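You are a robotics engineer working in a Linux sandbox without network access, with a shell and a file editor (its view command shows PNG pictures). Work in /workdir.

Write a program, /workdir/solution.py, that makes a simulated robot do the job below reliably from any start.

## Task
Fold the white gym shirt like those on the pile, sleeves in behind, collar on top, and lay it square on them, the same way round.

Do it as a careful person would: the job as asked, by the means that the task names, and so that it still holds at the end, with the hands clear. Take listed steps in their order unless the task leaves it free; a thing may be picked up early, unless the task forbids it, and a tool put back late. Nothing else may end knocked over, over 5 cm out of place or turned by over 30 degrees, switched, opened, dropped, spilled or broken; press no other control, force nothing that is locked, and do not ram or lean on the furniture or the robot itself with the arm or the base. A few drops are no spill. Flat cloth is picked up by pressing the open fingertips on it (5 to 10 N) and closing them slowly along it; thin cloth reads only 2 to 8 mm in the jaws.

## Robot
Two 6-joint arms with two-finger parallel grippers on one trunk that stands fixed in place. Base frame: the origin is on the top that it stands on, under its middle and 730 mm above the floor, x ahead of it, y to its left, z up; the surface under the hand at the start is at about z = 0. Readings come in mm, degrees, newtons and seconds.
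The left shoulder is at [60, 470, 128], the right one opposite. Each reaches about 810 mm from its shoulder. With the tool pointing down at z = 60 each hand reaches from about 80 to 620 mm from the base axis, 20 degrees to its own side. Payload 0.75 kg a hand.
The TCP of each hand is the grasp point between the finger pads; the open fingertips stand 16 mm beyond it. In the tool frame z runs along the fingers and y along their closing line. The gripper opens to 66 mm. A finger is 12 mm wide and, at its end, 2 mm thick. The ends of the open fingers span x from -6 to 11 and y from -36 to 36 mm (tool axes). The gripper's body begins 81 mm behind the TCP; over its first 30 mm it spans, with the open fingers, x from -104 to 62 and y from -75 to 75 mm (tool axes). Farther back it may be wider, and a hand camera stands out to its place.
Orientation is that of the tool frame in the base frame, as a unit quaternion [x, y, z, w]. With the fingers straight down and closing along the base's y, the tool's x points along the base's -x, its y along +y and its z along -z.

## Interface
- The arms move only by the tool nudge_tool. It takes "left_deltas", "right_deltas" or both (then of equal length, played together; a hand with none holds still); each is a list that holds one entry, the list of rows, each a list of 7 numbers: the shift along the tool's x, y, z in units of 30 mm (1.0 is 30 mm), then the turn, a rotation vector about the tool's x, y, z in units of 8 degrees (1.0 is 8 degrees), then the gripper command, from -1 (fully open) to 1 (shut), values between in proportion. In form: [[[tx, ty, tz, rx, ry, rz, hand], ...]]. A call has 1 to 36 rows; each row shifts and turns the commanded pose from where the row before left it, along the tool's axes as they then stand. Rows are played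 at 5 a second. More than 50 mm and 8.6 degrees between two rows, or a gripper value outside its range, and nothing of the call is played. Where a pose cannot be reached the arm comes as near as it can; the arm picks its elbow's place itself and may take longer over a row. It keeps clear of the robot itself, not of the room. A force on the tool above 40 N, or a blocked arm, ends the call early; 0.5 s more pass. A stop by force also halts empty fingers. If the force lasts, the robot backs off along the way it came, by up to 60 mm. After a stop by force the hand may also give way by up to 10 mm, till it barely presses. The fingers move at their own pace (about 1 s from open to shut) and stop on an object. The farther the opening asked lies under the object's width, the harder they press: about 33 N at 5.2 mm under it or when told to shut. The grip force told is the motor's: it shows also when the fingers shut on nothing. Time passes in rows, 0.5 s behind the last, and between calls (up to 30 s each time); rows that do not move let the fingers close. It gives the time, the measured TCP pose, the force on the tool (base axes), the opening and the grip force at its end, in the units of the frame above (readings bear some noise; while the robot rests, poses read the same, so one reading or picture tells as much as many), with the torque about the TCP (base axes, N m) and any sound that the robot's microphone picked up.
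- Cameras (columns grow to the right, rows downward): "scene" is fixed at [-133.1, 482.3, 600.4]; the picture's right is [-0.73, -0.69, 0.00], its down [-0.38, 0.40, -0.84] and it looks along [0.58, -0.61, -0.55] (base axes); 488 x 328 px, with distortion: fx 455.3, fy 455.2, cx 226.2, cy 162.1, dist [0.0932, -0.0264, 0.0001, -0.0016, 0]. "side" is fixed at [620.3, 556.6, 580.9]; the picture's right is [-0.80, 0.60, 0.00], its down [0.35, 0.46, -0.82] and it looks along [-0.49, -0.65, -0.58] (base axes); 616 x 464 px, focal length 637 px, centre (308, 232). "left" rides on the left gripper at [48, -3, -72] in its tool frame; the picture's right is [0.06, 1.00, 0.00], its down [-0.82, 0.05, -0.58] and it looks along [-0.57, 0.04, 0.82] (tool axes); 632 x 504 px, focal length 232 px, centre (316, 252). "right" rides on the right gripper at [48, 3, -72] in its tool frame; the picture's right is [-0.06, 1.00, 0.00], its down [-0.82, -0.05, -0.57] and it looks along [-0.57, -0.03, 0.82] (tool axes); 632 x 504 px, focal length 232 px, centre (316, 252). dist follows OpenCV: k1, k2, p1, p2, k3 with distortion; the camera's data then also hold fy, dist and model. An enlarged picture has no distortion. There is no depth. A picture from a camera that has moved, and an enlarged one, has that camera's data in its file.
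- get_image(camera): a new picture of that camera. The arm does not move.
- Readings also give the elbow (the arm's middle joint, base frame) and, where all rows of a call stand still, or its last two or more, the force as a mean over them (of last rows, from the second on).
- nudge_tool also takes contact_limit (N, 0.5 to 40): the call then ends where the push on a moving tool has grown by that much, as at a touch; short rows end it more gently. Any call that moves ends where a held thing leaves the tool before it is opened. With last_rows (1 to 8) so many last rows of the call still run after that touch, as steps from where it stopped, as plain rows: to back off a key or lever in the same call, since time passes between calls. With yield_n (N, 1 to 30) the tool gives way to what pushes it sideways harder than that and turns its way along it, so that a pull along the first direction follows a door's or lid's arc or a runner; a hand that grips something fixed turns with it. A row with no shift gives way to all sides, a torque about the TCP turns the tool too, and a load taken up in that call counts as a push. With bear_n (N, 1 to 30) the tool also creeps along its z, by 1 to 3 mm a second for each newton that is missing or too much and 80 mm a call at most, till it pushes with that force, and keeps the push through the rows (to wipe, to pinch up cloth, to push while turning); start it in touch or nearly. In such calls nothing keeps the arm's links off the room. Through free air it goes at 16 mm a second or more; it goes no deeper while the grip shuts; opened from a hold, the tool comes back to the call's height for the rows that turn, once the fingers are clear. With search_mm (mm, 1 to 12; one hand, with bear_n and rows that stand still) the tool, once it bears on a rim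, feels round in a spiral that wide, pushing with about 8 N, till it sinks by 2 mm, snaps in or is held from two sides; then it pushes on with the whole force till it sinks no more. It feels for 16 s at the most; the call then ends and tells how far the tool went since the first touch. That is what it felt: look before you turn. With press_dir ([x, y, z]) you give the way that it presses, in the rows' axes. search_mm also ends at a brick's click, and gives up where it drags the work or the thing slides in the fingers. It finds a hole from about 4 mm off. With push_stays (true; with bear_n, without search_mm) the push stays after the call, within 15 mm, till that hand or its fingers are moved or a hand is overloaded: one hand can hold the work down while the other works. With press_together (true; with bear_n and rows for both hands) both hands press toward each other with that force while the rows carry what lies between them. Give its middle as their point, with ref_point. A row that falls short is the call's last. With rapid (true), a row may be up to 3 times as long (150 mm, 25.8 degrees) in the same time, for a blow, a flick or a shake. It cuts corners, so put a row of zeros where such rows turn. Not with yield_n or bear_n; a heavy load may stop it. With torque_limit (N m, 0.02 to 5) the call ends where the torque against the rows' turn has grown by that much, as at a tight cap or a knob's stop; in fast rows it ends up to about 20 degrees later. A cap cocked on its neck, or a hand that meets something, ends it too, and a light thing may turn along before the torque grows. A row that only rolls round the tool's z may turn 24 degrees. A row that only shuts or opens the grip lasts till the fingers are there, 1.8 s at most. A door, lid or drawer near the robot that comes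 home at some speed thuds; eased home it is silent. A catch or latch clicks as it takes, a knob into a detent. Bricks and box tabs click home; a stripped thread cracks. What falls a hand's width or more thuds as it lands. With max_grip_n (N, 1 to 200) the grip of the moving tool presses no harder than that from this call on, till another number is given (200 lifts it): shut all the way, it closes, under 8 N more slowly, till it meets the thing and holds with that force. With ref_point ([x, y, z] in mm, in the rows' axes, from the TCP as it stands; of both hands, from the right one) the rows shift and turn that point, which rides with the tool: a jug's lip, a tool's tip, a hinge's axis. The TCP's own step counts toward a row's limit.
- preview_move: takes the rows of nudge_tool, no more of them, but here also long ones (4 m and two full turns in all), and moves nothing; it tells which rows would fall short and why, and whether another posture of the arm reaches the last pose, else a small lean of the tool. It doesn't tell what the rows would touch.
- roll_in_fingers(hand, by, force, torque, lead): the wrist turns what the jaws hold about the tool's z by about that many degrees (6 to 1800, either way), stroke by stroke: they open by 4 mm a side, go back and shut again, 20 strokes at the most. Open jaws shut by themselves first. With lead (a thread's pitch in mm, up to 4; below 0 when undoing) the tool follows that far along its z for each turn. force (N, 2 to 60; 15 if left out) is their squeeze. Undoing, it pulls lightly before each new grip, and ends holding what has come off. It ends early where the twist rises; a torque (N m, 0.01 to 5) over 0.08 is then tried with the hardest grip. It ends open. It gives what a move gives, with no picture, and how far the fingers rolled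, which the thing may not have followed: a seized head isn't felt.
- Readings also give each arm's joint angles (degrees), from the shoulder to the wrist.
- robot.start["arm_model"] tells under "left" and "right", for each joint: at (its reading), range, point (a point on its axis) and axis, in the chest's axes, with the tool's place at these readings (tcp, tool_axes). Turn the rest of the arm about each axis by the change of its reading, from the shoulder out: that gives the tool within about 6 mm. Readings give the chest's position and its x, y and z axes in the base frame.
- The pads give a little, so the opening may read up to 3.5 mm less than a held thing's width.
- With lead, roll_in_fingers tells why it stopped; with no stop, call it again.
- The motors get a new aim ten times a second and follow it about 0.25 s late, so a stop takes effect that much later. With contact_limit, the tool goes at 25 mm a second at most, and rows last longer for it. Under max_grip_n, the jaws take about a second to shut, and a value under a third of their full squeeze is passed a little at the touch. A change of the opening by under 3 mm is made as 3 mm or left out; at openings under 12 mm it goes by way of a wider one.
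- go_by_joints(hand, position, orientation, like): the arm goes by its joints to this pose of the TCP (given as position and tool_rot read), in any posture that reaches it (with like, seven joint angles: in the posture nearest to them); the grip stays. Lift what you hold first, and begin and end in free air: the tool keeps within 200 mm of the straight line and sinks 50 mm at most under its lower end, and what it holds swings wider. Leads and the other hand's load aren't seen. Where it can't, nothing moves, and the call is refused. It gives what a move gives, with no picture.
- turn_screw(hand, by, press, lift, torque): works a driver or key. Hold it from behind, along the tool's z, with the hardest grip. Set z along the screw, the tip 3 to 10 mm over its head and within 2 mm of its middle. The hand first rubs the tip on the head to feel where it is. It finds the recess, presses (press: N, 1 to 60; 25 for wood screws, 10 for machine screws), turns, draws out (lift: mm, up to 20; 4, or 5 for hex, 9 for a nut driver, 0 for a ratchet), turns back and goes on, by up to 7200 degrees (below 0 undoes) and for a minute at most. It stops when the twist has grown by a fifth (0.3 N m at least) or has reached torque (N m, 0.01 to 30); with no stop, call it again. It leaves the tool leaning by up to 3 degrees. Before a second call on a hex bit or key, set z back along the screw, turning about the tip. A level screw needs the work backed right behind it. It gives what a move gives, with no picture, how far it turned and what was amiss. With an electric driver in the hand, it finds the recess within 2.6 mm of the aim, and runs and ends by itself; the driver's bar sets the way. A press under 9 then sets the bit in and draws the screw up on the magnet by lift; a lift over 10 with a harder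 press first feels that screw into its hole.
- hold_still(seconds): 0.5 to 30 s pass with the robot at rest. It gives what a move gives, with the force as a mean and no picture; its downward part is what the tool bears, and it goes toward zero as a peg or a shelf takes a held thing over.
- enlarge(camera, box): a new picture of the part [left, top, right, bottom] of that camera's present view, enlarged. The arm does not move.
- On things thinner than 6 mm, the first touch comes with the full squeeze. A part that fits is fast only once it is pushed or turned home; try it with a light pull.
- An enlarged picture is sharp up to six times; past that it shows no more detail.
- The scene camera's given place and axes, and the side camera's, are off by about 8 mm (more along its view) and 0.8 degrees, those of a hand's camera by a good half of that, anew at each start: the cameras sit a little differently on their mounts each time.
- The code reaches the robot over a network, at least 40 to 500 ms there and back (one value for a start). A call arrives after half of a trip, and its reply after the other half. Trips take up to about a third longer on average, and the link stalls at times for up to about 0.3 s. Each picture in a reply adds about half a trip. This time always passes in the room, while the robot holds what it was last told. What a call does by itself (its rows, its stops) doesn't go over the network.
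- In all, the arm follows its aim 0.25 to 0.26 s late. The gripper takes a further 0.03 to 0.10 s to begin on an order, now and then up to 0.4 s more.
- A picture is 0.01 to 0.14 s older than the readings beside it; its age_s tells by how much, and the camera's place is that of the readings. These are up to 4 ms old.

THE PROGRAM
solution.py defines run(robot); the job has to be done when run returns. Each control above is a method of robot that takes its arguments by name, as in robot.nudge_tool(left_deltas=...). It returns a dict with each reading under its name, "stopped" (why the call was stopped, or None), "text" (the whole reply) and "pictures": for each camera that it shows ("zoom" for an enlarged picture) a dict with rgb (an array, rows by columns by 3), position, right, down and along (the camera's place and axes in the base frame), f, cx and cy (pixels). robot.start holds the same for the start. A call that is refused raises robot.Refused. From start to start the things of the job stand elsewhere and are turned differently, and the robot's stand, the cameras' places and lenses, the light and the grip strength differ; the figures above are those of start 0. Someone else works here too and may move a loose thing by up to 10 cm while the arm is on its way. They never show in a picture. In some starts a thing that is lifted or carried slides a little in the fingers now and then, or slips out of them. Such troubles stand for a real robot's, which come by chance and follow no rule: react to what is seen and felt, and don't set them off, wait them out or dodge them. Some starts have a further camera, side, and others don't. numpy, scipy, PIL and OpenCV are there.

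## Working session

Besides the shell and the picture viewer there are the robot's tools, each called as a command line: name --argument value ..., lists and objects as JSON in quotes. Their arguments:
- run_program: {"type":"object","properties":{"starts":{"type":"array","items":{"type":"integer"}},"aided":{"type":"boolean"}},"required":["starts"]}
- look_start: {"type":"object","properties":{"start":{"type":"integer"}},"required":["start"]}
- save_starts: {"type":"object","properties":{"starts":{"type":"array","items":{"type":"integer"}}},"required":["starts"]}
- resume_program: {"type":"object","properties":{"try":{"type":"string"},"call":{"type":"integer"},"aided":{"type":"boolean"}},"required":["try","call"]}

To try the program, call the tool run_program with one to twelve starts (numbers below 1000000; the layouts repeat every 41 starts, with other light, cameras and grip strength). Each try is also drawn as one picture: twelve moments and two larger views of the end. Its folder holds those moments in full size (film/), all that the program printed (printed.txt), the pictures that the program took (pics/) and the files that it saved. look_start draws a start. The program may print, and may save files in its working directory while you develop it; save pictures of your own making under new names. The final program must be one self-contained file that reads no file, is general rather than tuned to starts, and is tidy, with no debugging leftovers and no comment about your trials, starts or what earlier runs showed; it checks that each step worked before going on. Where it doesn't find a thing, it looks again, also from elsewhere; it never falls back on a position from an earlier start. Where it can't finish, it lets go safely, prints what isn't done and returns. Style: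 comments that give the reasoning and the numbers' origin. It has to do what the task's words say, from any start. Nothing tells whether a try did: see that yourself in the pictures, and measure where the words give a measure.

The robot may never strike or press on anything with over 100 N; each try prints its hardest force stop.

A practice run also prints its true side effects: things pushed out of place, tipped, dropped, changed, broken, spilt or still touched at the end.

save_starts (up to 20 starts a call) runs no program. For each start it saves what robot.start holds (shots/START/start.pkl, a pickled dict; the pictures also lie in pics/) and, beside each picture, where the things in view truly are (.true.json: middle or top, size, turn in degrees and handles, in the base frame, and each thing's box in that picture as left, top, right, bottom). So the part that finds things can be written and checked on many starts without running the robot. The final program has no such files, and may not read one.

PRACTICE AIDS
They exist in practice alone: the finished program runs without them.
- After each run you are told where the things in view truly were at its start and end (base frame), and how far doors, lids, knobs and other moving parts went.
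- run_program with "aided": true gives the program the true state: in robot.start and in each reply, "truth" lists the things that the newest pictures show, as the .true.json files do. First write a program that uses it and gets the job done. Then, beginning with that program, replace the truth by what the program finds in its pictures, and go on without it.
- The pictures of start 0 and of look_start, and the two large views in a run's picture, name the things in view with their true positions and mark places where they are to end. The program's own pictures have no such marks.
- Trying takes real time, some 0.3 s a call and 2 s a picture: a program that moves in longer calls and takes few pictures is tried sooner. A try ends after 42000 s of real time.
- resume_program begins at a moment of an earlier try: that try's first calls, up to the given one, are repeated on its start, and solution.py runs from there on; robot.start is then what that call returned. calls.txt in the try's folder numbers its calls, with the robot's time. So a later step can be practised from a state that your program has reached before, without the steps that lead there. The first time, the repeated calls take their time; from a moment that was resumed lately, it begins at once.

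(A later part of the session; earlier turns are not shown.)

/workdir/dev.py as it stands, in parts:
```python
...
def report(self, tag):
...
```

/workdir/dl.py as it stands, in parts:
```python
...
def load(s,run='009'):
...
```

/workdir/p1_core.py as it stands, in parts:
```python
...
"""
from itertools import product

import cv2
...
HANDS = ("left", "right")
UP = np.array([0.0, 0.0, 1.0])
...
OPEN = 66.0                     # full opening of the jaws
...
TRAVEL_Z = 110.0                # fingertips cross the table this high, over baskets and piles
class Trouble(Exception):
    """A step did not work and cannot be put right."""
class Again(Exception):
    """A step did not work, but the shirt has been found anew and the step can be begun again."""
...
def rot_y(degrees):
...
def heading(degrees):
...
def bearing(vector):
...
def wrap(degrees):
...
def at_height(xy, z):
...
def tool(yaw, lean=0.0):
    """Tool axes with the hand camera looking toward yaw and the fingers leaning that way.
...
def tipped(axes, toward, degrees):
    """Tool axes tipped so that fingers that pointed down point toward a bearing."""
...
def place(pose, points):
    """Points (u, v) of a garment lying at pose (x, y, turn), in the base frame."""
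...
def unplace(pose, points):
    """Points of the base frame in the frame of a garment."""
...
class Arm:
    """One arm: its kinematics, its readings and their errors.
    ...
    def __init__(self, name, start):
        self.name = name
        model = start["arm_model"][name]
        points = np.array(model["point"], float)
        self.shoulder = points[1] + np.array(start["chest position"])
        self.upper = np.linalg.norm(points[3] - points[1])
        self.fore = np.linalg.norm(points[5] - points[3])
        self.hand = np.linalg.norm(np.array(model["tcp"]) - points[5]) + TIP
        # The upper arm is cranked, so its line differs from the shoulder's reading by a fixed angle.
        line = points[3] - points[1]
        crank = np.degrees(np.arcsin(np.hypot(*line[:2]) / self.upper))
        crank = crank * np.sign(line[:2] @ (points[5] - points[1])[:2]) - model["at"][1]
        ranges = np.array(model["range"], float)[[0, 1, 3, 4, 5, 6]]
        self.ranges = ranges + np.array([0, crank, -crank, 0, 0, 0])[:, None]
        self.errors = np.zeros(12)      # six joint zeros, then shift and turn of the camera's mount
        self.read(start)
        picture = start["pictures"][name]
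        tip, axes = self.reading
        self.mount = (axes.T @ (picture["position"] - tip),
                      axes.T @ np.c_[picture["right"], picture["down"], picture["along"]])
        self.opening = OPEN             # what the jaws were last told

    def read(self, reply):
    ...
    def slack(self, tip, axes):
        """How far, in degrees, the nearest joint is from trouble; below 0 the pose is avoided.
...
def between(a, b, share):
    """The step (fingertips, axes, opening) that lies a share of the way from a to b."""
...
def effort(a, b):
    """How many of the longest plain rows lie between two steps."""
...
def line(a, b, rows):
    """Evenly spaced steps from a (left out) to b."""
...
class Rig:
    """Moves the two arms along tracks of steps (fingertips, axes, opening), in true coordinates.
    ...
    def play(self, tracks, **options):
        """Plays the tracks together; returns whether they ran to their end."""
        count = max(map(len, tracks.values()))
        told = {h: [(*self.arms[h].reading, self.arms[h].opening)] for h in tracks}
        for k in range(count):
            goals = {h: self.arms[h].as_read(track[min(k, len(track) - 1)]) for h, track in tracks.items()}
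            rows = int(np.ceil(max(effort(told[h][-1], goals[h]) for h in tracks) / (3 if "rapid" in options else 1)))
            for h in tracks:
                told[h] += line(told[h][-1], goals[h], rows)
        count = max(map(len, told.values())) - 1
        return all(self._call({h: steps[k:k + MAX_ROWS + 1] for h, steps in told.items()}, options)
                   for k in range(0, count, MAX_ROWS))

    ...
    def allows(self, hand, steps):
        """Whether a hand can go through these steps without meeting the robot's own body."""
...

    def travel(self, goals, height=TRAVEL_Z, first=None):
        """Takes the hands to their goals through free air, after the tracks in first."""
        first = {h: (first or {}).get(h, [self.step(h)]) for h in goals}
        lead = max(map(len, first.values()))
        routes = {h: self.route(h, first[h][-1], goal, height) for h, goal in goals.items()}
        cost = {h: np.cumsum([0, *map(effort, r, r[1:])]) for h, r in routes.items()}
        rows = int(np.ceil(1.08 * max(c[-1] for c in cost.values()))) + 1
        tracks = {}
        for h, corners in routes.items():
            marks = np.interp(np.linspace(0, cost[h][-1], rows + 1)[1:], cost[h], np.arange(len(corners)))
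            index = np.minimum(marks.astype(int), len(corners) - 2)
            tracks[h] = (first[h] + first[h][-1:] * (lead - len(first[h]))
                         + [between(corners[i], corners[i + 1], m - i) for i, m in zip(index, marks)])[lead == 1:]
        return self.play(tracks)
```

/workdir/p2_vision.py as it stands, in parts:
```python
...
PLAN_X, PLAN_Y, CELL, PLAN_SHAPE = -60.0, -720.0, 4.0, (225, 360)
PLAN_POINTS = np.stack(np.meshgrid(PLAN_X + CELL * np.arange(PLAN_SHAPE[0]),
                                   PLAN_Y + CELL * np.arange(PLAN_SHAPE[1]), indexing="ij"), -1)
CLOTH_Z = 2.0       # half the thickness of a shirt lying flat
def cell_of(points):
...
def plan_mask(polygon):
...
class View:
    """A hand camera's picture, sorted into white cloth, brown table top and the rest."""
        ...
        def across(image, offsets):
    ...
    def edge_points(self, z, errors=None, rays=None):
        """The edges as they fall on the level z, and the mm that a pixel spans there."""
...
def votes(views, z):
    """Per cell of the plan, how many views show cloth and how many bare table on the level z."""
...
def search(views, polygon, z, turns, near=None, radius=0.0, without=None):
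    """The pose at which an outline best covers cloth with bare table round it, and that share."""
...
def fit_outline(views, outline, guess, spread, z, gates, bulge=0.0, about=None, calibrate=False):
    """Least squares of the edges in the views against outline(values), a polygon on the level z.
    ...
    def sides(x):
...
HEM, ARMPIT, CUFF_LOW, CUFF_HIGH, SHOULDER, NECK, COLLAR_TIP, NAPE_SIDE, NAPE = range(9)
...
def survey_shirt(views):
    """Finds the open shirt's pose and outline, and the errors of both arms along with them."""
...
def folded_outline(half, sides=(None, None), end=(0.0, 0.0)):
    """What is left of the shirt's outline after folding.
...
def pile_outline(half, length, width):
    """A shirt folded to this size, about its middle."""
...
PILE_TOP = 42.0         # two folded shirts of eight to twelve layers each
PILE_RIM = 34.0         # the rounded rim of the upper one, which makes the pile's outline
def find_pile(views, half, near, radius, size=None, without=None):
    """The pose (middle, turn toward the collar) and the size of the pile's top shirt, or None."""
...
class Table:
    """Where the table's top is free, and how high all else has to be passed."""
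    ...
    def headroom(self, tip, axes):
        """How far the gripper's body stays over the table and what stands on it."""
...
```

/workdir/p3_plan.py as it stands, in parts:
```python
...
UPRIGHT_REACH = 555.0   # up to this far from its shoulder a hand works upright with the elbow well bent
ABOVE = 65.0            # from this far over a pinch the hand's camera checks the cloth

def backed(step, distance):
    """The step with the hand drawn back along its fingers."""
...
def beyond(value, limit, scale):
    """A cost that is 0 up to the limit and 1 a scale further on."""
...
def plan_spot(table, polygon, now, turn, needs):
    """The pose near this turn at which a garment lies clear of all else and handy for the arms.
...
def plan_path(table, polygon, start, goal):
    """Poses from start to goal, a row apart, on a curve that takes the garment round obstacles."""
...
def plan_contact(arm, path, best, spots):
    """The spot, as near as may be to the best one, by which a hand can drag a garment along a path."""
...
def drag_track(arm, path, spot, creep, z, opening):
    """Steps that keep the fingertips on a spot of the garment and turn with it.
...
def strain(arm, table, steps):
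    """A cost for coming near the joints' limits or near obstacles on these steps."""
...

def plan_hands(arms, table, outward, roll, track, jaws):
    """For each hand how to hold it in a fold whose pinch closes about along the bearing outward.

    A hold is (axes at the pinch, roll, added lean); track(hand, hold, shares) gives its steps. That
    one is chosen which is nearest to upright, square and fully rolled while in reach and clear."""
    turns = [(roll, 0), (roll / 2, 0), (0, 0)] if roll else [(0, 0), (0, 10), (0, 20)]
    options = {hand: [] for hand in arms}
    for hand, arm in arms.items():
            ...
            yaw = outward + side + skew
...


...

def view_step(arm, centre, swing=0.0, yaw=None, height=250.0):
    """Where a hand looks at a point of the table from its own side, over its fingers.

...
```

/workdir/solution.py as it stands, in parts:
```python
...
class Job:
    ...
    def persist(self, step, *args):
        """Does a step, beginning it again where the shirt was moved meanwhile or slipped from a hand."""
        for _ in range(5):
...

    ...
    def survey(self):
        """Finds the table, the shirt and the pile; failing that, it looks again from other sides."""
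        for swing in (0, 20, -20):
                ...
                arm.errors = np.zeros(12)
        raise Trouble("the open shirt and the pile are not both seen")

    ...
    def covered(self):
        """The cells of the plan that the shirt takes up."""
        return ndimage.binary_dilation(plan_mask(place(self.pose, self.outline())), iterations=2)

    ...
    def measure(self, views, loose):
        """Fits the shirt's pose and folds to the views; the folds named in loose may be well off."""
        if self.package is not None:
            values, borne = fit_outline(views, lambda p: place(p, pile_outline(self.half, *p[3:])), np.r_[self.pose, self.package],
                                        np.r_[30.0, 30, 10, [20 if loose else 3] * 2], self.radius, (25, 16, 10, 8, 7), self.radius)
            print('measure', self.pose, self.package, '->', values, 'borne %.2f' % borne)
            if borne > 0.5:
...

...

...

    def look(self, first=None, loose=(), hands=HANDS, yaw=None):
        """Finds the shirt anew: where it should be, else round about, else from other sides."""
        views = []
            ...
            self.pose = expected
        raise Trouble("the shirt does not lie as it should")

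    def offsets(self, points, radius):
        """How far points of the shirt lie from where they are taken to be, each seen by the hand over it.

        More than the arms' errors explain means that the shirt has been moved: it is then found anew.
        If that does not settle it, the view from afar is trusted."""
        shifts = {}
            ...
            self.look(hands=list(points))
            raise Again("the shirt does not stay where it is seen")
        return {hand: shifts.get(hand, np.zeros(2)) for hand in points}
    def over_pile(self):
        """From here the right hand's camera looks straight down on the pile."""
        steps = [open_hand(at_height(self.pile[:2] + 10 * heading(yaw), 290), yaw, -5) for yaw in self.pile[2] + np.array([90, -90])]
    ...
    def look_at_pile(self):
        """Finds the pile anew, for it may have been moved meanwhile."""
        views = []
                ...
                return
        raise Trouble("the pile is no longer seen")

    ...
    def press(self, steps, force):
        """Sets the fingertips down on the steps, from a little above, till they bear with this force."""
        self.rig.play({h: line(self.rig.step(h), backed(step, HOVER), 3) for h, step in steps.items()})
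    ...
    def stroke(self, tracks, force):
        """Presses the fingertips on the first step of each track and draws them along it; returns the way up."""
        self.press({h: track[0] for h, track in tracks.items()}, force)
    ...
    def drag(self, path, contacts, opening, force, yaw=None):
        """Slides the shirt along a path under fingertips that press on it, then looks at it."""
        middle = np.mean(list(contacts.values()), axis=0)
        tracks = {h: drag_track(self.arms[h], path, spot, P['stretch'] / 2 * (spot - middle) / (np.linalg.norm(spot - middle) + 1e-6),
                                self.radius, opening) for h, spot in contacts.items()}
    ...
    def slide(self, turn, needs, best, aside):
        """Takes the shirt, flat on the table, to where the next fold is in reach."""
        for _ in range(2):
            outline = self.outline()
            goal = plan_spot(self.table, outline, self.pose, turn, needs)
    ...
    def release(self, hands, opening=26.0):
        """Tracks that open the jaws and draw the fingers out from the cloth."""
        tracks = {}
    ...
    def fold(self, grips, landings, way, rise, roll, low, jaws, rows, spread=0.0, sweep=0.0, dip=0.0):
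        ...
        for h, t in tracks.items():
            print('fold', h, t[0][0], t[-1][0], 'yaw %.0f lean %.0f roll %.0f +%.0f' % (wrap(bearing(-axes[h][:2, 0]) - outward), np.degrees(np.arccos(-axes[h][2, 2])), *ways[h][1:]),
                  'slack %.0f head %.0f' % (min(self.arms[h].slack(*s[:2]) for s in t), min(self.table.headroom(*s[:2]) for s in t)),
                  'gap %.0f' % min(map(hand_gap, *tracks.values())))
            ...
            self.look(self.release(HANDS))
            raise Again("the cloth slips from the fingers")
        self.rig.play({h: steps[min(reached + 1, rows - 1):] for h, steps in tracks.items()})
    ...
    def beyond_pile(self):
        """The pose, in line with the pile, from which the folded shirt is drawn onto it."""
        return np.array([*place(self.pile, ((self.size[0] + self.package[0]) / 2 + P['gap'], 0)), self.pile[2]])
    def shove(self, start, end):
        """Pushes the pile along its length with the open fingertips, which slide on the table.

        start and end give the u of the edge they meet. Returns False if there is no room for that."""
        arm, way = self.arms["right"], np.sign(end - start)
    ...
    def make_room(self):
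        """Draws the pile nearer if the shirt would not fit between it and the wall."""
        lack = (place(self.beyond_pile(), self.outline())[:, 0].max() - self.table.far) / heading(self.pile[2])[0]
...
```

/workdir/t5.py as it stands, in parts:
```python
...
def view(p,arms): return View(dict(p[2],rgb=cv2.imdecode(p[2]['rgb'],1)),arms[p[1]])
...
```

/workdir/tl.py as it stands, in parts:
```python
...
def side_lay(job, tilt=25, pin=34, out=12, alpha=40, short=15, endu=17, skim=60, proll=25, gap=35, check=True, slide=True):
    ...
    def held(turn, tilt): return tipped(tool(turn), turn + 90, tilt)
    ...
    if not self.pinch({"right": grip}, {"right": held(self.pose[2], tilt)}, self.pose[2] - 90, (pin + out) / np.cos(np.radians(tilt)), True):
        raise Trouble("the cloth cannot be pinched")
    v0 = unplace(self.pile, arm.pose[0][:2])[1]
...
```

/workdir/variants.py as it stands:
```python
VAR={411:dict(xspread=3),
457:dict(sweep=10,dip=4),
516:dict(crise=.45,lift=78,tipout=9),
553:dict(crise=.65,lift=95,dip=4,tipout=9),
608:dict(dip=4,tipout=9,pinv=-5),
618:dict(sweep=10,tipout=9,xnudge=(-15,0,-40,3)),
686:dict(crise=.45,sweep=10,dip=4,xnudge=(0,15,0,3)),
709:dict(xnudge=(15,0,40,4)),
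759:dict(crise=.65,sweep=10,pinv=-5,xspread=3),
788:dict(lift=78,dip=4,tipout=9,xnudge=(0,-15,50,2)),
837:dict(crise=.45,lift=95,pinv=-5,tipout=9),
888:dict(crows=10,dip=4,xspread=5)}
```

```bash
cd /workdir; grep -h "^survey" runs/024_start*/log.txt | sed 's/  */ /g'; cp variants.py v/variants_024.py; echo "VAR={}" > variants.py; timeout 550 python3 mock.py 2>&1 | grep -E "^==|^lack|shove|^nearest|!!" | sed -E 's/([0-9]\.[0-9])[0-9]+/\1/g; s/  */ /g' | tr '\n' '|' | sed 's/==/\n==/g' | cut -c1-260
```

```text
survey [188.6 -1.9 9.9] [ 403.5 -404.2 14.5] [219.8 181.8] far 752.0
survey [156.7 142.7 -21. ] [ 400.1 -403.5 13.7] [219.9 182.6] far 756.0
survey [122.3 160.8 -12.6] [ 429.6 -311.6 -12.9] [224.7 178. ] far 808.0
survey [115.6 69.9 -2.3] [ 279.1 -379.4 11.8] [220. 179.7] far 804.0
survey [147.9 132.6 -2.2] [ 213.5 -169.5 22.2] [220.9 182.7] far 800.0
survey [152.4 -14.1 6.5] [ 318.2 -445.5 -8.5] [220.9 180.4] far 748.0
survey [ 96.2 100.5 2.2] [ 341.8 -439.1 -21.2] [221.7 176.6] far 760.0
survey [156.6 88.3 20.7] [ 268.5 -235.6 9.5] [221. 180.] far 760.0
survey [133. 194.3 -12.4] [ 300.7 -245.9 -9. ] [220.5 179.1] far 808.0
survey [172.2 168.7 -10.7] [ 369.6 -295.7 -5.5] [220.8 177.1] far 748.0
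survey [65.3 94.1 7.3] [ 143.1 -262.2 -7.6] [221.2 181.2] far 836.0
survey [82.6 83.8 -3.3] [ 313.6 -386. 9.6] [219.7 180.8] far 752.0

== 0|lack -107.3|lack -107.3|nearest -110.0 30 0|nearest -107.0 30 0|nearest -107.0 30 0|
== 1|lack 21.9|shove 120.2 83.2 28 20 -1|lack -4.9|lack -4.9|nearest -109.7 15 0|nearest -106.7 15 0|nearest -106.7 15 0|no shove|
== 2|lack -163.9|lack -163.9|nearest -110.0 30 0|nearest -107.0 30 0|nearest -107.0 30 0|
== 3|lack -59.5|lack -59.5|lack -59.5|nearest -110.1 -12 0|nearest -107.1 -12 0|nearest -107.1 -12 0|
== 4|lack -155.2|lack -155.2|nearest -110.0 30 0|nearest -107.0 30 0|nearest -107.0 30 0|
== 5|lack -99.5|lack -99.5|lack -99.5|nearest -110.0 30 0|nearest -107.0 30 0|nearest -107.0 30 0|
== 6|lack 13.8|shove 120.5 91.6 28 20 -1|lack -4.9|lack -4.9|nearest -110.0 15 0|nearest -107.0 15 0|nearest -107.0 15 0|no shove|
== 7|lack -170.4|lack -170.4|lack -170.4|nearest -110.0 30 0|nearest -107.0 30 0|nearest -107.0 30 0|
== 8|lack -166.2|lack -166.2|nearest -110.0 0 0|nearest -107.0 0 0|nearest -107.0 0 0|
== 9| !! call rows 10 slack 22 -2 gap 375 handgap 211 head 999 post 274 t=3|lack -10.0|lack -10.0|nearest -110.0 30 0|nearest -107.0 30 0|nearest -107.0 30 0|
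== 10|lack -198.9|lack -198.9|nearest -110.2 30 0|nearest -107.2 30 0|nearest -107.2 30 0|
== 11|lack -253.3|lack -253.3|nearest -110.0 30 0|nearest -107.0 30 0|nearest -107.0 30 0|
== 12|lack -114.3|lack -114.3|nearest -109.6 30 0|nearest -106.6 30 0|nearest -106.6 30 0|
== 13|lack -136.0|lack -136.0|lack -136.0|nearest -110.0 0 0|nearest -107.0 0 0|nearest -107.0 0 0|
== 14|lack -217.0|lack -217.0|nearest -109.5 30 0|nearest -106.5 30 0|nearest -106.5 30 0|
== 15| !! call rows 10 slack 22 -4 gap 302 handgap 144 head 999 post 320 t=3|lack -54.1|lack -54.1|nearest -110.0 30 0|nearest -107.0 30 0|nearest -107.0 30 0|
== 16|lack -155.9|lack -155.9|nearest -110.0 30 0|nearest -107.0 30 0|nearest -107.0 30 0|
== 17|lack -239.0|lack -239.0|nearest -109.8 30 0|nearest -106.8 30 0|nearest -106.8 30 0|
== 18|lack -17.7|lack -17.7|nearest -110.0 30 0|nearest -107.0 30 0|nearest -107.0 30 0|
== 19|lack -227.3|lack -227.3|nearest -110.0 30 0|nearest -107.0 30 0|nearest -107.0 30 0|
== 20|lack -159.0|lack -159.0|nearest -110.0 -12 32|nearest -107.0 -12 24|nearest -107.0 -12 24|
== 21| !! call rows 12 slack 28 22 gap 284 handgap 99 head 119 post 106 t=22| !! call rows 3 slack 28 20 gap 342 handgap 215 head 67 post 109 t=24|lack -133.8|lack -133.8|nearest -110.0 30 0|nearest -107.0 30 0|nearest -107.0 30 0|
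== 22|lack -121.9|lack -121.9|lack -121.9|nearest -110.0 0 0|nearest -107.0 0 0|nearest -107.0 0 0|
== 23|lack -146.6|lack -146.6|lack -146.6|nearest -110.0 30 0|nearest -107.0 30 0|nearest -107.0 30 0|
== 24|lack 5.1|shove 122.0 101.8 28 10 1|lack -4.9|nearest -111.5 30 0|nearest -108.5 30 0|nearest -108.5 30 0|shove -117.0 -101.8 28 20 1|
== 25| !! call rows 11 slack 17 16 gap 266 handgap 77 head 127 post 108 t=21|lack -119.9|lack -119.9|lack -119.9|nearest -110.0 30 0|nearest -107.0 30 0|nearest -107.0 30 0|
== 26|lack -38.5|lack -38.5|lack -38.5|nearest -110.2 30 0|nearest -107.2 30 0|nearest -107.2 30 0|
== 27|lack -65.8|lack -65.8|nearest -110.0 -12 0|nearest -107.0 0 0|nearest -107.0 0 0|
== 28|lack -225.7|lack -225.7|nearest -110.0 30 0|nearest -107.0 30 0|nearest -107.0 30 0|
== 29|lack -57.1|lack -57.1|nearest -110.3 30 0|nearest -107.3 30 0|nearest -107.3 30 0|
== 30|lack -57.5|lack -57.5|lack -57.5|nearest -110.0 30 0|nearest -107.0 30 0|nearest -107.0 30 0|
== 31|lack -41.0|lack -41.0|nearest -110.0 30 0|nearest -107.0 30 0|nearest -107.0 30 0|
== 32|lack -256.9|lack -256.9|lack -256.9|nearest -110.4 -12 0|nearest -107.4 -12 0|nearest -107.4 -12 0|
== 33| !! call rows 12 slack 24 21 gap 266 handgap 82 head 121 post 109 t=22|lack -143.4|lack -143.4|nearest -110.0 30 0|nearest -107.0 30 0|nearest -107.0 30 0|
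== 34| !! call rows 10 slack 18 -1 gap 404 handgap 250 head 999 post 321 t=3| !! call rows 3 slack 8 -1 gap 221 handgap 41 head 53 post 430 t=107| !! call rows 5 slack 8 -1 gap 221 handgap 41 head 53 post 430 t=109|lack -247.6|lack -247.6|nearest -109.6 30 0|n
== 35|lack -44.1|lack -44.1|nearest -110.0 30 0|nearest -107.0 30 0|nearest -107.0 30 0|
== 36|lack -271.0|lack -271.0|nearest -109.0 30 0|nearest -106.0 30 0|nearest -106.0 30 0|
== 37|lack -241.0|lack -241.0|nearest -110.0 30 0|nearest -107.0 30 0|nearest -107.0 30 0|
== 38|lack -143.8|lack -143.8|nearest -110.0 30 0|nearest -107.0 30 0|nearest -107.0 30 0|
== 39|lack -60.9|lack -60.9|nearest -110.0 30 0|nearest -107.0 30 0|nearest -107.0 30 0|
```

```bash
cd /workdir; python3 - <<'E'
import re,glob
for d in sorted(glob.glob('runs/024_start*'))+sorted(glob.glob('runs/022_start*')):
    L=open(d+'/log.txt').read().split('\n'); nf=0; out=[]
    for i,l in enumerate(L):
        if l.startswith('fold '):
            m=re.search(r'fold (\w+).*yaw (\S+) lean (\S+)',l); 
            if m.group(1)=='left': F={}
            F[m.group(1)[0]]=(m.group(2),m.group(3),'roll 0 ' in l)
        if l.startswith('PINCH') and F['l'][2] and not (len(re.findall("'",l))==2 and i>len(L)-110 and 'right' in l and out and out[-1][-1]!='0'):
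            j=i-1; tips={}
            while not L[j].lstrip().startswith('#'):
                m=re.match(r'\s+(\w) tip \[(.*?)\] err \[(.*?)\].*F \[(.*?)\] w (\S+)',L[j]); 
                if m: tips[m.group(1)]=(m.group(2).split()[2],m.group(4).split()[2],m.group(5))
                j-=1
            j-=1; hi=[]
            while 'outer' in L[j]: hi.insert(0,L[j].split()[-1]); j-=1
            z0={}
            while not L[j].lstrip().startswith('#'):
                m=re.match(r'\s+(\w) tip \[(.*?)\]',L[j]); 
                if m: z0[m.group(1)]=m.group(2).split()[2]
                j-=1
            out.append(' '.join(f"{h}: yaw{F[h][0]} lean{F[h][1]} z {z0.get(h)}>{t[0]} Fz{t[1]} W={t[2]}" for h,t in tips.items())+' hi '+','.join(hi))
    print(d[5:],' || '.join(out))
E
```

```text
024_start411 l: yaw90 lean28 z 8.>8.1 Fz9.9 W=3.4 r: yaw-90 lean20 z 4.8>5. Fz9. W=3.4 hi -0.1,-0.1
024_start457 l: yaw105 lean20 z 6.>5.5 Fz10. W=3.4 r: yaw-75 lean35 z 8.>7.6 Fz10.5 W=2.8 hi 0.0,-0.2
024_start516 l: yaw90 lean28 z 5.9>5.8 Fz9.9 W=2.3 r: yaw-105 lean20 z 2.5>2.4 Fz7.1 W=0.0 hi -0.1,-0.2 || r: yaw-105 lean20 z 4.9>4.3 Fz9. W=1.9 hi -0.1
024_start553 l: yaw90 lean28 z 6.6>6.3 Fz8.5 W=3.2 r: yaw-90 lean20 z 4.8>5.1 Fz9.2 W=3.4 hi -0.3,-0.0 || r: yaw-90 lean20 z 5.1>2.9 Fz11. W=4.0 hi -0.0
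024_start608 l: yaw90 lean35 z 6.2>5.3 Fz8.4 W=2.4 r: yaw-90 lean10 z 4.>4.4 Fz9.3 W=3.6 hi -0.1,0.0 || r: yaw-90 lean10 z 6.9>4.7 Fz8.4 W=7.4 hi -0.1
024_start618 l: yaw105 lean20 z 4.6>4.6 Fz9. W=2.3 r: yaw-90 lean20 z 3.6>2.5 Fz9.4 W=3.8 hi -0.0,-0.0 || r: yaw-90 lean20 z 5.2>4.7 Fz8. W=3.6 hi -0.3
024_start686 l: yaw105 lean20 z 7.3>7.8 Fz10.7 W=4.3 r: yaw-75 lean35 z 6.6>5.9 Fz5.6 W=2.0 hi -0.1,-0.1
024_start709 l: yaw90 lean28 z 5.2>5.3 Fz11. W=3.1 r: yaw-90 lean10 z 2.7>2.6 Fz9.1 W=4.3 hi -0.2,-0.1
024_start759 l: yaw90 lean28 z 6.6>6.3 Fz9.8 W=2.7 r: yaw-90 lean20 z 4.8>4.6 Fz8.7 W=3.5 hi 0.0,0.1
024_start788 l: yaw90 lean28 z 5.8>5.8 Fz8.4 W=0.2 r: yaw-105 lean20 z 4.6>4.5 Fz9.2 W=1.9 hi 0.0,0.1 || l: yaw90 lean28 z 9.6>5.8 Fz5.8 W=0.0 hi -0.4 || l: yaw90 lean28 z 10.9>6.8 Fz3.9 W=0.0 hi 0.0 || l: yaw90 lean28 z 6.1>6.2 Fz8.5 W=2.6 r: yaw-90 lean20 z 4.1>4. Fz11.7 W=1.9 hi -0.2,-0.0 || l: yaw90 lean28 z 5.4>5.4 Fz8.9 W=2.9 r: yaw-90 lean20 z 2.3>2.4 Fz7.6 W=3.6 hi -0.3,-0.2
024_start837 l: yaw90 lean10 z 3.9>3.2 Fz9.5 W=2.5 r: yaw-90 lean10 z 3.5>3.1 Fz9.1 W=3.4 hi -0.0,0.1
024_start888 l: yaw90 lean28 z 5.4>5.2 Fz9.8 W=3.2 r: yaw-105 lean20 z 4.1>4.6 Fz7.3 W=2.4 hi 0.1,-0.1
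022_start1 l: yaw90 lean28 z 5.5>5.3 Fz9.3 W=3.3 r: yaw-90 lean20 z 6.>6. Fz10.4 W=3.4 hi 
022_start12 l: yaw90 lean28 z 4.3>4.1 Fz8.8 W=3.4 r: yaw-90 lean20 z 5.>5.1 Fz9.2 W=3.7 hi 
022_start13 l: yaw90 lean28 z 6.1>5.7 Fz9.5 W=3.2 r: yaw-90 lean20 z 5.6>6.3 Fz9.1 W=3.7 hi 
022_start20 l: yaw90 lean28 z 7.1>7.5 Fz9.5 W=3.2 r: yaw-90 lean20 z 5.2>4.6 Fz10.1 W=3.8 hi 
022_start24 l: yaw90 lean28 z 7.1>7. Fz9.2 W=3.0 r: yaw-90 lean20 z 2.8>2.5 Fz8.1 W=3.0 hi 
022_start25 l: yaw90 lean20 z 7.>6.9 Fz10.1 W=4.1 r: yaw-75 lean28 z 6.8>6.4 Fz9.3 W=2.6 hi 
022_start3 l: yaw90 lean28 z 3.5>2.6 Fz9.3 W=3.2 r: yaw-90 lean20 z 4.9>4.7 Fz10.4 W=3.5 hi 
022_start30 l: yaw90 lean20 z 6.2>6.3 Fz9.8 W=4.1 r: yaw-75 lean28 z 4.7>3.9 Fz9.6 W=3.0 hi 
022_start32 l: yaw90 lean28 z 7.2>6.5 Fz9.8 W=2.9 r: yaw-90 lean10 z 4.5>4.2 Fz10.5 W=2.5 hi 
022_start34 l: yaw90 lean35 z 6.9>5.9 Fz10.1 W=2.7 r: yaw-90 lean10 z 5.7>5.5 Fz10.2 W=2.3 hi 
022_start36 l: yaw90 lean28 z 7.8>7.4 Fz9.4 W=2.8 r: yaw-120 lean20 z 7.4>6.9 Fz9.6 W=0.0 hi  || r: yaw-120 lean20 z 7.6>7.1 Fz8.9 W=2.0 hi 
022_start5 l: yaw90 lean28 z 5.3>4.8 Fz8.8 W=3.2 r: yaw-90 lean20 z 3.5>3.1 Fz9.7 W=3.5 hi 
```

```bash
cd /workdir; grep -hE "nudge_tool" runs/024_start*/log.txt runs/022_start*/log.txt | grep -vE "wall=[0-9]+ *$" | sed -E 's/.*nudge_tool//; s/t=.*wall=[0-9]+//' | cut -c1-330 | sort | uniq -c | sort -rn | head -20; echo; grep -h "hover" runs/024_start*/log.txt | awk '{print $NF}' | sort -n | head -12 | tr '\n' ' '; echo;  grep -h "^measure" runs/024_start*/log.txt | awk '{print $NF}' | sort -n | head -12 | tr '\n' ' '; echo; python3 - <<'E'
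import re,glob,numpy as np
E=[]
for d in sorted(glob.glob('/workdir/runs/024_start*')):
    call=None
    for l in open(d+'/log.txt'):
        if 'nudge_tool' in l: call=l
        m=re.search(r'err \[(.*?)\]',l)
        if m and 'bear_n' not in call: E.append((np.linalg.norm(np.array(m.group(1).split(),float)),d[-3:],call.split()[0],call.split()[2]))
print(sorted(E)[::-1][:15])
E
```

```text
      1  rows=4 {'bear_n': 2.0}  stopped in row 3 (right hand): the force on the tool passed its limit at 50 N (the readings are from after the stop); the commanded pose is now the measured one
      1  rows=2 {}  stopped in row 2 (right hand): the force on the tool passed its limit at 40 N (the readings are from after the stop); the commanded pose is now the measured one
      1  rows=12 {}  stopped in row 5 (right hand): the held thing left the tool; the commanded pose is now the measured one

0.40 0.47 0.57 0.58 0.60 0.61 0.62 0.64 0.65 0.67 0.70 0.72 
0.64 0.70 0.71 0.74 0.75 0.79 0.80 0.81 0.81 0.81 0.81 0.82 
[(np.float64(275.9377466023813), '788', '#87', 'rows=12'), (np.float64(271.56474366161746), '788', '#87', 'rows=12'), (np.float64(32.49092180902229), '516', '#103', 'rows=3'), (np.float64(31.709619991415853), '788', '#128', 'rows=3'), (np.float64(31.407323986611786), '457', '#105', 'rows=3'), (np.float64(30.725233929133886), '608', '#45', 'rows=9'), (np.float64(29.341267866266445), '608', '#107', 'rows=3'), (np.float64(28.612759391572148), '411', '#105', 'rows=3'), (np.float64(27.42498860528478), '709', '#97', 'rows=3'), (np.float64(26.732377372766532), '759', '#97', 'rows=3'), (np.float64(26.38275952208184), '608', '#39', 'rows=6'), (np.float64(26.073933343475435), '888', '#97', 'rows=3'), (np.float64(26.043425273953503), '686', '#97', 'rows=3'), (np.float64(24.906625624520075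), '888', '#76', 'rows=11'), (np.float64(24.90582261239327), '618', '#97', 'rows=3')]
```

```bash
cd /workdir; cp p4_job.py old_p4_run024.py; cp p3_plan.py old_p3_run024.py; cp dev.py old_dev_run024.py
cat > p4_job.py <<'E'


# ---------------------------------------------------------------- the job

# Fingertips, yaw and lean for the first pictures: they cover the table from several sides, and
# move every joint enough to tell its error.
SURVEY = [{"left": ((230, 260, 330), -30, 12), "right": ((250, -320, 330), 0, 0)},
          {"left": ((380, 330, 280), -90, 10), "right": ((330, -230, 320), -80, 0)},
          {"left": ((320, 300, 320), 50, 5), "right": ((300, -350, 300), 60, 8)},
          {"left": ((400, 330, 250), -20, 10), "right": ((230, -130, 330), 30, 15)},
          {"left": ((190, 350, 220), -60, 0), "right": ((380, -60, 200), 90, 12)},
          {"left": ((330, 170, 170), -10, 5), "right": ((260, -140, 190), 30, 10)}]
REST = {"left": ((300, 330, 220), -30, 10), "right": ((300, -330, 260), 30, 5)}

HOVER = 10.0        # pressing begins this far over the cloth, which covers the arm's errors
PRESS_ROWS = 5      # at 16 mm/s the hand closes that gap within these rows
PINCH_N = 7.0       # the middle of the 5 to 10 N at which cloth is picked up
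HELD = 0.7          # cloth reads 2 mm or more in the jaws, less under a pull; empty jaws read 0
# Per attempt at a pinch: how much further out the outer finger starts, and the least that the jaws
# must then read. A mere edge, under 2 mm, may pull out, so it only does as the last resort.
ATTEMPTS = ((0.0, 2.0), (6.0, 2.0), (12.0, 1.5))

# A side is turned over in a full arc, the fingers rolling with it so that the pinched bit lies flat.
SIDE_ARC = Arc(jaws=42.0, dip=4.0, rise=0.9, rows=12, roll=35.0, low=14.0, spread=0.0, sweep=0.0)
# The upper half goes over in a flatter arc, which keeps the sleeves from falling out. The hands
# part to hold the collar taut, and swing toward the side whose sleeve lies on top.
COLLAR_ARC = Arc(jaws=40.0, dip=3.0, rise=0.58, rows=14, roll=0.0, low=24.0, spread=22.0, sweep=5.0)
COLLAR_BITE = 28.0

GAP = 30.0          # between the pile and the folded shirt before it is drawn on: room for a finger
BITE = 24.0         # the inner finger stands this far inside the fold, so that both halves are caught
# The pinched end crosses the pile's rim high, for its corners hang up to 65 mm and would push the
# pile along; over the pile it sinks again, so that the cloth spreads flat behind it.
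PULL_Z = (72.0, 85.0, 108.0)
PULL_MID = 0.0
SQUARE = 25.0       # how near to the pile's edges the shirt has to lie


def open_hand(tip, yaw, lean):
    return np.array(tip, float), tool(yaw, lean), OPEN


class Job:
    """What is known of the shirt and the pile, and the steps of the work."""

    def __init__(self, robot):
        self.robot, self.rig = robot, Rig(robot)
        self.arms = self.rig.arms
        self.table = self.views = None
        self.pose = self.half = None            # of the shirt: where it lies, and half its open outline
        self.sides, self.end = [None, None], (0.0, 0.0)     # its folds, as folded_outline takes them
        self.package = None                     # its length and width once it is folded in half
        self.radius = CLOTH_Z                   # of its edges: half its thickness
        self.pile = self.size = None            # pose, length and width of the pile's top shirt
        self.drawn = 0.0                        # how far the pile has been drawn toward the robot
        self.looked_twice = False

    def persist(self, step, *args):
        """Does a step, beginning it again where the shirt was moved meanwhile or slipped from a hand."""
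        for attempts_left in range(4, -1, -1):
            try:
                return step(*args)
            except Again as again:
                print('AGAIN', again)  # DEV
                if not attempts_left:
                    raise Trouble(again) from None

    # ------------------------------------------------------------ looking

    def snap(self, hands):
        return [View(self.robot.get_image(camera=h)["pictures"][h], self.arms[h]) for h in hands]

    def survey(self):
        """Finds the table, the shirt and the pile; failing that, it looks again from other sides."""
        for swing in (0, 20, -20):
            views = []
            for stop in SURVEY:
                self.rig.travel({h: open_hand(tip, yaw + swing, lean) for h, (tip, yaw, lean) in stop.items()})
                views += self.snap(HANDS)
            shirt = survey_shirt(views)
            if shirt is not None:
                self.pose, self.half = shirt
                self.table = Table(views, [arm.shoulder for arm in self.arms.values()])
                pile = find_pile(views, self.half, self.arms["right"].shoulder[:2], 600,
                                 without=self.covered() | ~self.table.top)
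                if pile is not None:
                    self.size = pile[1]
                    self.set_pile(pile[0])
                    print('survey', self.pose, self.pile, self.size, 'far', self.table.far)  # DEV
                    return
            for arm in self.arms.values():
                arm.errors = np.zeros(12)
        raise Trouble("the open shirt and the pile are not both seen")

    def outline(self):
        if self.package is not None:
            return pile_outline(self.half, *self.package)
        return folded_outline(self.half, self.sides, self.end)

    def covered(self):
        """The cells of the plan that the shirt takes up."""
        return ndimage.binary_dilation(plan_mask(place(self.pose, self.outline())), iterations=2)

    def middle(self):
        outline = self.outline()
        return place(self.pose, (outline.min(0) + outline.max(0)) / 2)

    def measure(self, loose):
        """Fits the shirt's pose and folds to the views; the folds named in loose may be well off.

        Returns whether edges bear out more than half of the outline in view."""
        def give(fold):
            return [20.0 if fold in loose else 3.0] * 2

        if self.package is not None:
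            values, borne = fit_outline(self.views, lambda p: place(p, pile_outline(self.half, *p[3:])),
                                        np.r_[self.pose, self.package], np.r_[30.0, 30, 10, give("half")],
                                        self.radius, (25, 16, 10, 8, 7), self.radius)
            print('measure', self.pose, self.package, '->', values, 'borne %.2f' % borne)  # DEV
            if borne > 0.5:
                self.pose, self.package = values[:3], values[3:]
            return borne > 0.5

        def unpack(p):
            return [None if side is None else p[5 + 2 * k:][:2] for k, side in enumerate(self.sides)], p[3:5]

        guess = np.concatenate([self.pose, self.end] + [(0, 0) if side is None else side for side in self.sides])
        values, borne = fit_outline(self.views, lambda p: place(p, folded_outline(self.half, *unpack(p))), guess,
                                    np.r_[30.0, 30, 10, give("hem"), give(0), give(1)],
                                    self.radius, (25, 16, 10, 7, 6), self.radius)
        print('measure', guess, '->', values, 'borne %.2f' % borne)  # DEV
        if borne > 0.5:
            self.pose, (self.sides, self.end) = values[:3], unpack(values)
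        return borne > 0.5

    def look(self, first=None, loose=(), hands=HANDS, yaw=None):
        """Finds the shirt anew: where it should be, else round about, else from other sides."""
        self.views = []
        for swing in (0, 25, -25):
            self.rig.travel({h: view_step(self.arms[h], self.middle(), swing * (1 if h == "right" else -1), yaw)
                             for h in hands}, first=first)
            first = None
            self.views += self.snap(hands)
            if self.measure(loose):
                return
            expected = self.pose
            self.pose, _ = search(self.views, self.outline(), self.radius, self.pose[2] + np.arange(-40, 41, 5),
                                  self.middle(), MOVED, self.table.height > 0)
            if self.measure(loose):
                return
            self.pose = expected
        raise Trouble("the shirt does not lie as it should")

    def offsets(self, points, radius):
        """How far points of the shirt lie from where they are taken to be, each seen by the hand over it.

        More than the 20 mm that the arms' errors explain means that the shirt has been moved: it is
        then found anew. If that does not settle it, the view from afar is trusted."""
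        shifts = {}
        for hand, point in points.items():
            spot = place(self.pose, point)
            pose, borne = fit_outline(self.snap([hand]), lambda p: place(p, self.outline()), self.pose,
                                      np.array([10.0, 10, 1]), self.radius, (12, 8, 5, 4), self.radius, (spot, radius))
            print('   hover', hand, place(pose, point) - spot, '%.2f' % borne)  # DEV
            if borne > 0.5 and np.linalg.norm(place(pose, point) - spot) < 20:
                shifts[hand] = place(pose, point) - spot
        self.looked_twice = len(shifts) < len(points) and not self.looked_twice
        if self.looked_twice:
            self.look(hands=list(points))
            raise Again("the shirt does not stay where it is seen")
        return {hand: shifts.get(hand, np.zeros(2)) for hand in points}

    def over_pile(self):
        """From here the right hand's camera looks straight down on the pile."""
        steps = [open_hand(at_height(self.pile[:2] + 10 * heading(yaw), 290), yaw, -5)
                 for yaw in self.pile[2] + np.array([90, -90])]
        return min(steps, key=lambda step: strain(self.arms["right"], self.table, [step]))

    def look_at_pile(self):
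        """Finds the pile anew, for it may have been moved meanwhile."""
        views = []
        for step in [self.over_pile()] + [view_step(self.arms["right"], self.pile[:2], swing) for swing in (25, -25)]:
            self.rig.travel({"right": step})
            views += self.snap(["right"])
            found = find_pile(views, self.half, self.pile[:2], MOVED, self.size, self.covered())
            if found is not None:
                pose = found[0]
                # One picture tells the collar's end less surely than the survey did.
                pose[2] = self.pile[2] + wrap(2 * (pose[2] - self.pile[2])) / 2
                print('pile', self.pile, '->', pose)  # DEV
                self.set_pile(pose)
                return
        raise Trouble("the pile is no longer seen")

    def set_pile(self, pose):
        self.pile = pose
        self.table.set_pile(place(pose, pile_outline(self.half, *self.size)))

    def overhang(self, view, side, z, most, percentile=50):
        """How far white on the level z reaches past a side of the pile, or None where no edge is seen.

        The sides count from the collar's end round to the left."""
        frame = (*self.pile[:2], self.pile[2] + 90 * side)
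        points = unplace(frame, view.edge_points(z)[0])
        out = unplace(frame, view.edge_points(z, rays=view.rays + view.outward)[0]) - points
        past = points[:, 0] - self.size[side % 2] / 2
        facing = ((out[:, 0] > abs(out[:, 1])) & (past > -25) & (past < most)
                  & (abs(points[:, 1]) < self.size[1 - side % 2] / 2 - 10))
        print('overhang', side, facing.sum(), np.percentile(past[facing], (10, 50, 90)) if facing.any() else '')  # DEV
        return float(np.percentile(past[facing], percentile)) if facing.sum() > 10 else None

    # ------------------------------------------------------------ handling

    def press(self, steps, force):
        """Sets the fingertips down on the steps, from a little above, till they bear with this force."""
        self.rig.play({h: line(self.rig.step(h), backed(step, HOVER), 3) for h, step in steps.items()})
        for _ in range(4):
            self.rig.play({h: [self.rig.step(h)] * PRESS_ROWS for h in steps}, bear_n=force)
            if all(self.arms[h].pose[0][2] < step[0][2] + 5 for h, step in steps.items()):
                return

    def stroke(self, tracks, force):
        """Presses the fingertips on the first step of each track and draws them along it; returns the way up."""
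        self.press({h: track[0] for h, track in tracks.items()}, force)
        self.rig.play({h: [(at_height(tip, self.arms[h].pose[0][2]), axes, opening) for tip, axes, opening in track[1:]]
                       for h, track in tracks.items()}, bear_n=force)
        return {h: line(self.rig.step(h), backed(self.rig.step(h), 70), 2) for h in tracks}

    def drag(self, path, contacts, opening, force, yaw=None):
        """Slides the shirt along a path under fingertips that press on it, then looks at it.

        Two hands part by 14 mm on the way, so that the cloth between them stays taut."""
        middle = np.mean(list(contacts.values()), axis=0)
        tracks = {h: drag_track(self.arms[h], path, spot, 7 * (spot - middle) / (np.linalg.norm(spot - middle) + 1e-6),
                                self.radius, opening) for h, spot in contacts.items()}
        self.rig.travel({h: backed(track[0], ABOVE) for h, track in tracks.items()})
        self.offsets(contacts, 180)
        up = self.stroke(tracks, force)
        self.pose = path[-1]
        self.look(up, hands=list(contacts), yaw=yaw)

    def slide(self, turn, needs, best, aside):
        """Takes the shirt, flat on the table, to where the next fold is in reach.

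        The hands press near the points in best, at most aside from the shirt's middle line."""
        for _ in range(2):
            outline = self.outline()
            goal = plan_spot(self.table, outline, self.pose, turn, needs)
            if goal is None:
                return
            path = plan_path(self.table, outline, self.pose, goal)
            spots = np.array([spot for spot in product(np.arange(35, 450, 10.0), np.arange(-aside, aside + 1, 10.0))
                              if cv2.pointPolygonTest(outline.astype(np.float32), spot, True) > 28])
            contacts = {h: plan_contact(self.arms[h], path, best[h], spots) for h in HANDS}
            print('slide', self.pose, '->', goal, contacts, len(path))  # DEV
            self.drag(path, contacts, 20.0, 5.0)

    def nip(self, steps, outward, least):
        """Presses the open fingers on the steps and shuts them; returns the hands that caught too little.

        The inner finger stands still while the outer one sweeps the edge up to it, for a finger
        that moved on the cloth would pull the whole shirt along."""
        self.press(steps, PINCH_N)
        tracks = {}
        for hand in steps:
            tip, axes, opening = self.rig.step(hand)
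            shut = (tip - across(axes, outward) * opening / 2 * (1, 1, -1), axes, 0.0)
            tracks[hand] = line(self.rig.step(hand), shut, 4) + [shut] * 2
        self.rig.play(tracks, bear_n=PINCH_N)
        print('PINCH', {h: self.arms[h].width for h in steps})  # DEV
        missed = [h for h in steps if self.arms[h].width < least]
        if missed:
            self.rig.play(self.release(missed))
        return missed

    def pinch(self, grips, axes, outward, jaws, correct=(1, 1), floor=0.0):
        """Pinches up the cloth just outside the grips (points of the shirt, which lies on the level floor).

        correct tells whether a last look from close by corrects the aim along the jaws' way and across it."""
        hands, shifts, frame = list(grips), None, (0, 0, outward)
        for further, least in ATTEMPTS:
            steps = {}
            for h in hands:
                out = across(axes[h], outward) * (jaws + further) / 2
                spot = place(self.pose, grips[h]) + out[:2] - heading(outward) * further / 2
                steps[h] = (at_height(spot, floor + max(self.radius - abs(out[2]), abs(out[2]))), axes[h], jaws + further)
            self.rig.travel({h: backed(steps[h], ABOVE) for h in hands}, height=floor + (30 if further else 80))
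            if any(correct):
                shifts = shifts or self.offsets(grips, 100)
                for h in hands:
                    steps[h][0][:2] += place(frame, unplace(frame, shifts[h]) * correct)
            hands = self.nip(steps, outward, least)
            if not hands:
                return
        self.look(self.release(grips), hands=list(grips))
        raise Again("the cloth cannot be pinched")

    def release(self, hands, opening=26.0):
        """Tracks that open the jaws and draw the fingers out from the cloth."""
        tracks = {}
        for hand in hands:
            opened = (*self.rig.step(hand)[:2], opening)
            tracks[hand] = [opened] + line(opened, backed(opened, 55), 3)
        return tracks

    def fold(self, grips, landings, way, arc, correct=(1, 1)):
        """Turns an edge over, from the grips to the landings; returns the tracks that let go of it.

        way is the bearing, on the shirt, from the fold to that edge."""
        outward = self.pose[2] + way

        def track(hand, hold, shares):
            return fold_track(place(self.pose, grips[hand]), place(self.pose, landings[hand]), hold, outward, arc,
                              1 if hand == "left" else -1, shares)

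        holds = plan_hands({h: self.arms[h] for h in grips}, self.table, outward, arc, track)
        tracks = {h: track(h, holds[h], np.linspace(0, 1, arc.rows + 1)) for h in grips}
        for h, t in tracks.items(): print('fold', h, t[0][0], t[-1][0], 'yaw %.0f lean %.0f roll %.0f +%.0f' % (wrap(bearing(-t[0][1][:2, 0]) - outward), np.degrees(np.arccos(-t[0][1][2, 2])), *holds[h][1:]), 'slack %.0f head %.0f' % (min(self.arms[h].slack(*s[:2]) for s in t), min(self.table.headroom(*s[:2]) for s in t)))  # DEV
        self.pinch(grips, {h: steps[0][1] for h, steps in tracks.items()}, outward, arc.jaws, correct)
        # The last two steps have a call of their own, so that the hands land without lag.
        ran = self.rig.play({h: steps[1:-2] for h, steps in tracks.items()})
        reached = int(np.argmin([sum(np.linalg.norm(tracks[h][k][0] - self.arms[h].pose[0]) for h in grips)
                                 for k in range(arc.rows + 1)]))
        empty = [h for h in grips if self.arms[h].width < HELD]
        if empty and (ran or reached < 0.6 * arc.rows):
            # A corner that was never lifted, or slips before the top of the arc, stays on its own
            # side, so the other is laid back too.
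            self.rig.play({h: [backed(step, 40 if h in empty else 8) for step in steps[reached::-1]]
                           for h, steps in tracks.items()})
            self.look(self.release(grips))
            raise Again("the cloth slips from the fingers")
        self.rig.play({h: steps[min(reached + 1, arc.rows - 1):] for h, steps in tracks.items()})
        return self.release(grips)

    # ------------------------------------------------------------ folding

    def side_grips(self, k):
        """The sleeve's tip and the hem's corner, so far in that the outer finger stands just off the cloth."""
        sign = (1, -1)[k]
        return {"left": (self.half[CUFF_HIGH] - (11, SIDE_ARC.jaws - 6)) * (1, sign),
                "right": (self.half[HEM] + (18, 8 - SIDE_ARC.jaws)) * (1, sign)}

    def crease(self, k):
        """How far from the middle, at hem and shoulder, a side is to be folded to give the pile's width.

        The second side makes up for half of what the first is off: width and a centred collar count alike."""
        wanted, other = np.full(2, self.size[1] / 2 + 2), self.sides[1 - k]
        return wanted if other is None else wanted + (wanted - other) / 2

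    def turn_in(self, k, grips, correct):
        """Folds points of one side over its crease."""
        sign, crease, top = (1, -1)[k], self.crease(k), self.half[NAPE, 0]
        # The sleeve lands 20 mm short of its mirror image, for its long flap rounds and pulls at the crease.
        landings = {h: (u, sign * (2 * np.interp(u, (0, top), crease) + (20 if h == "left" else 0)) - v)
                    for h, (u, v) in grips.items()}
        up = self.fold(grips, landings, sign * 90, SIDE_ARC, correct)
        if self.sides[k] is None:
            self.radius += 2.5
        self.sides[k] = crease
        self.look(up, [k])

    def fold_side(self, k):
        """Folds the left (0) or right (1) side of the shirt, which lies face down, onto its back.

        For that the shirt lies across the robot's front, the collar to the left."""
        needs = [(self.side_grips(j)[h], self.arms[h].shoulder, 240, 550)
                 for j in (0, 1) for h in HANDS if self.sides[j] is None]
        self.slide(90, needs, {"left": (self.half[NAPE, 0] - 60, 135), "right": (35, -10)}, 200)
        self.turn_in(k, self.side_grips(k), (1, 1))

    def tuck_in(self, k):
        """Checks that nothing of a folded side has stayed outside its crease, and folds in what has."""
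        sign, top = (1, -1)[k], self.half[NAPE, 0]
        cloth, table = votes(self.views, CLOTH_Z)
        white = ndimage.binary_opening((cloth > 0.5) & (table < 0.5) & (self.table.height == 0), np.ones((3, 3)))
        u, v = (unplace(self.pose, PLAN_POINTS[white]) * (1, sign)).T
        # Seen at a slant, the crease itself hides up to 35 mm of the table behind it.
        stray = ((v > np.interp(u, (0, top), self.crease(k)) + 40) & (v < self.half[CUFF_HIGH, 1] + 30)
                 & (u > -20) & (u < top))
        print('stray', stray.sum() * CELL ** 2)  # DEV
        if stray.sum() * CELL ** 2 < 600:
            return
        edge = v[stray].max()
        along = np.median(u[stray & (v > edge - 20)])
        hand = "left" if along > top / 2 else "right"
        self.turn_in(k, {hand: np.array([max(along, 18), sign * (edge + 6 - SIDE_ARC.jaws)])}, (0, 0))
        raise Again("a part of the side stays outside its crease")

    def shoulder_grips(self):
        """Points behind each shoulder's seam, 16 mm inside the crease, where body and sleeve are caught together."""
        grips = {}
        for hand, k, sign in (("right", 0, 1), ("left", 1, -1)):
            v = self.sides[k][1] - 16
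            seam = np.interp(v, self.half[[NECK, SHOULDER], 1], self.half[[NECK, SHOULDER], 0])
            grips[hand] = np.array([seam - COLLAR_BITE, sign * v])
        return grips

    def fold_collar(self):
        """Folds the upper half over the lower, which turns the chest up and the collar away from the robot."""
        top = self.half[COLLAR_TIP, 0]
        # The hands aim this far past the hem: the lower half is drawn along as the upper lands, and
        # the collar is to end a little beyond the hem so that it hides it.
        beyond_hem = 52.0
        needs = []
        for hand, grip in self.shoulder_grips().items():
            shoulder = self.arms[hand].shoulder
            needs += [((top - grip[0] - beyond_hem, grip[1]), shoulder, 240, 620), (grip, shoulder, 240, 490),
                      ((top, grip[1]), np.zeros(2), 160, np.inf)]
        self.slide(180, needs, {"left": (top - 45, 0), "right": (60, 0)}, 0)
        grips, tip = self.shoulder_grips(), np.mean(self.end) - beyond_hem
        up = self.fold(grips, {h: (tip + top - u, v) for h, (u, v) in grips.items()}, 0, COLLAR_ARC)
        middle = (tip + 15 + self.size[0] / 2, np.mean([v for _, v in grips.values()]))
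        self.pose = np.array([*place(self.pose, middle), wrap(self.pose[2] + 180)])
        self.package, self.radius = self.size + (5, 10), 12.0
        self.look(up, ["half"])

    def smooth(self):
        """Strokes the chest outward from both sides of the collar, and checks the folded shirt's size."""
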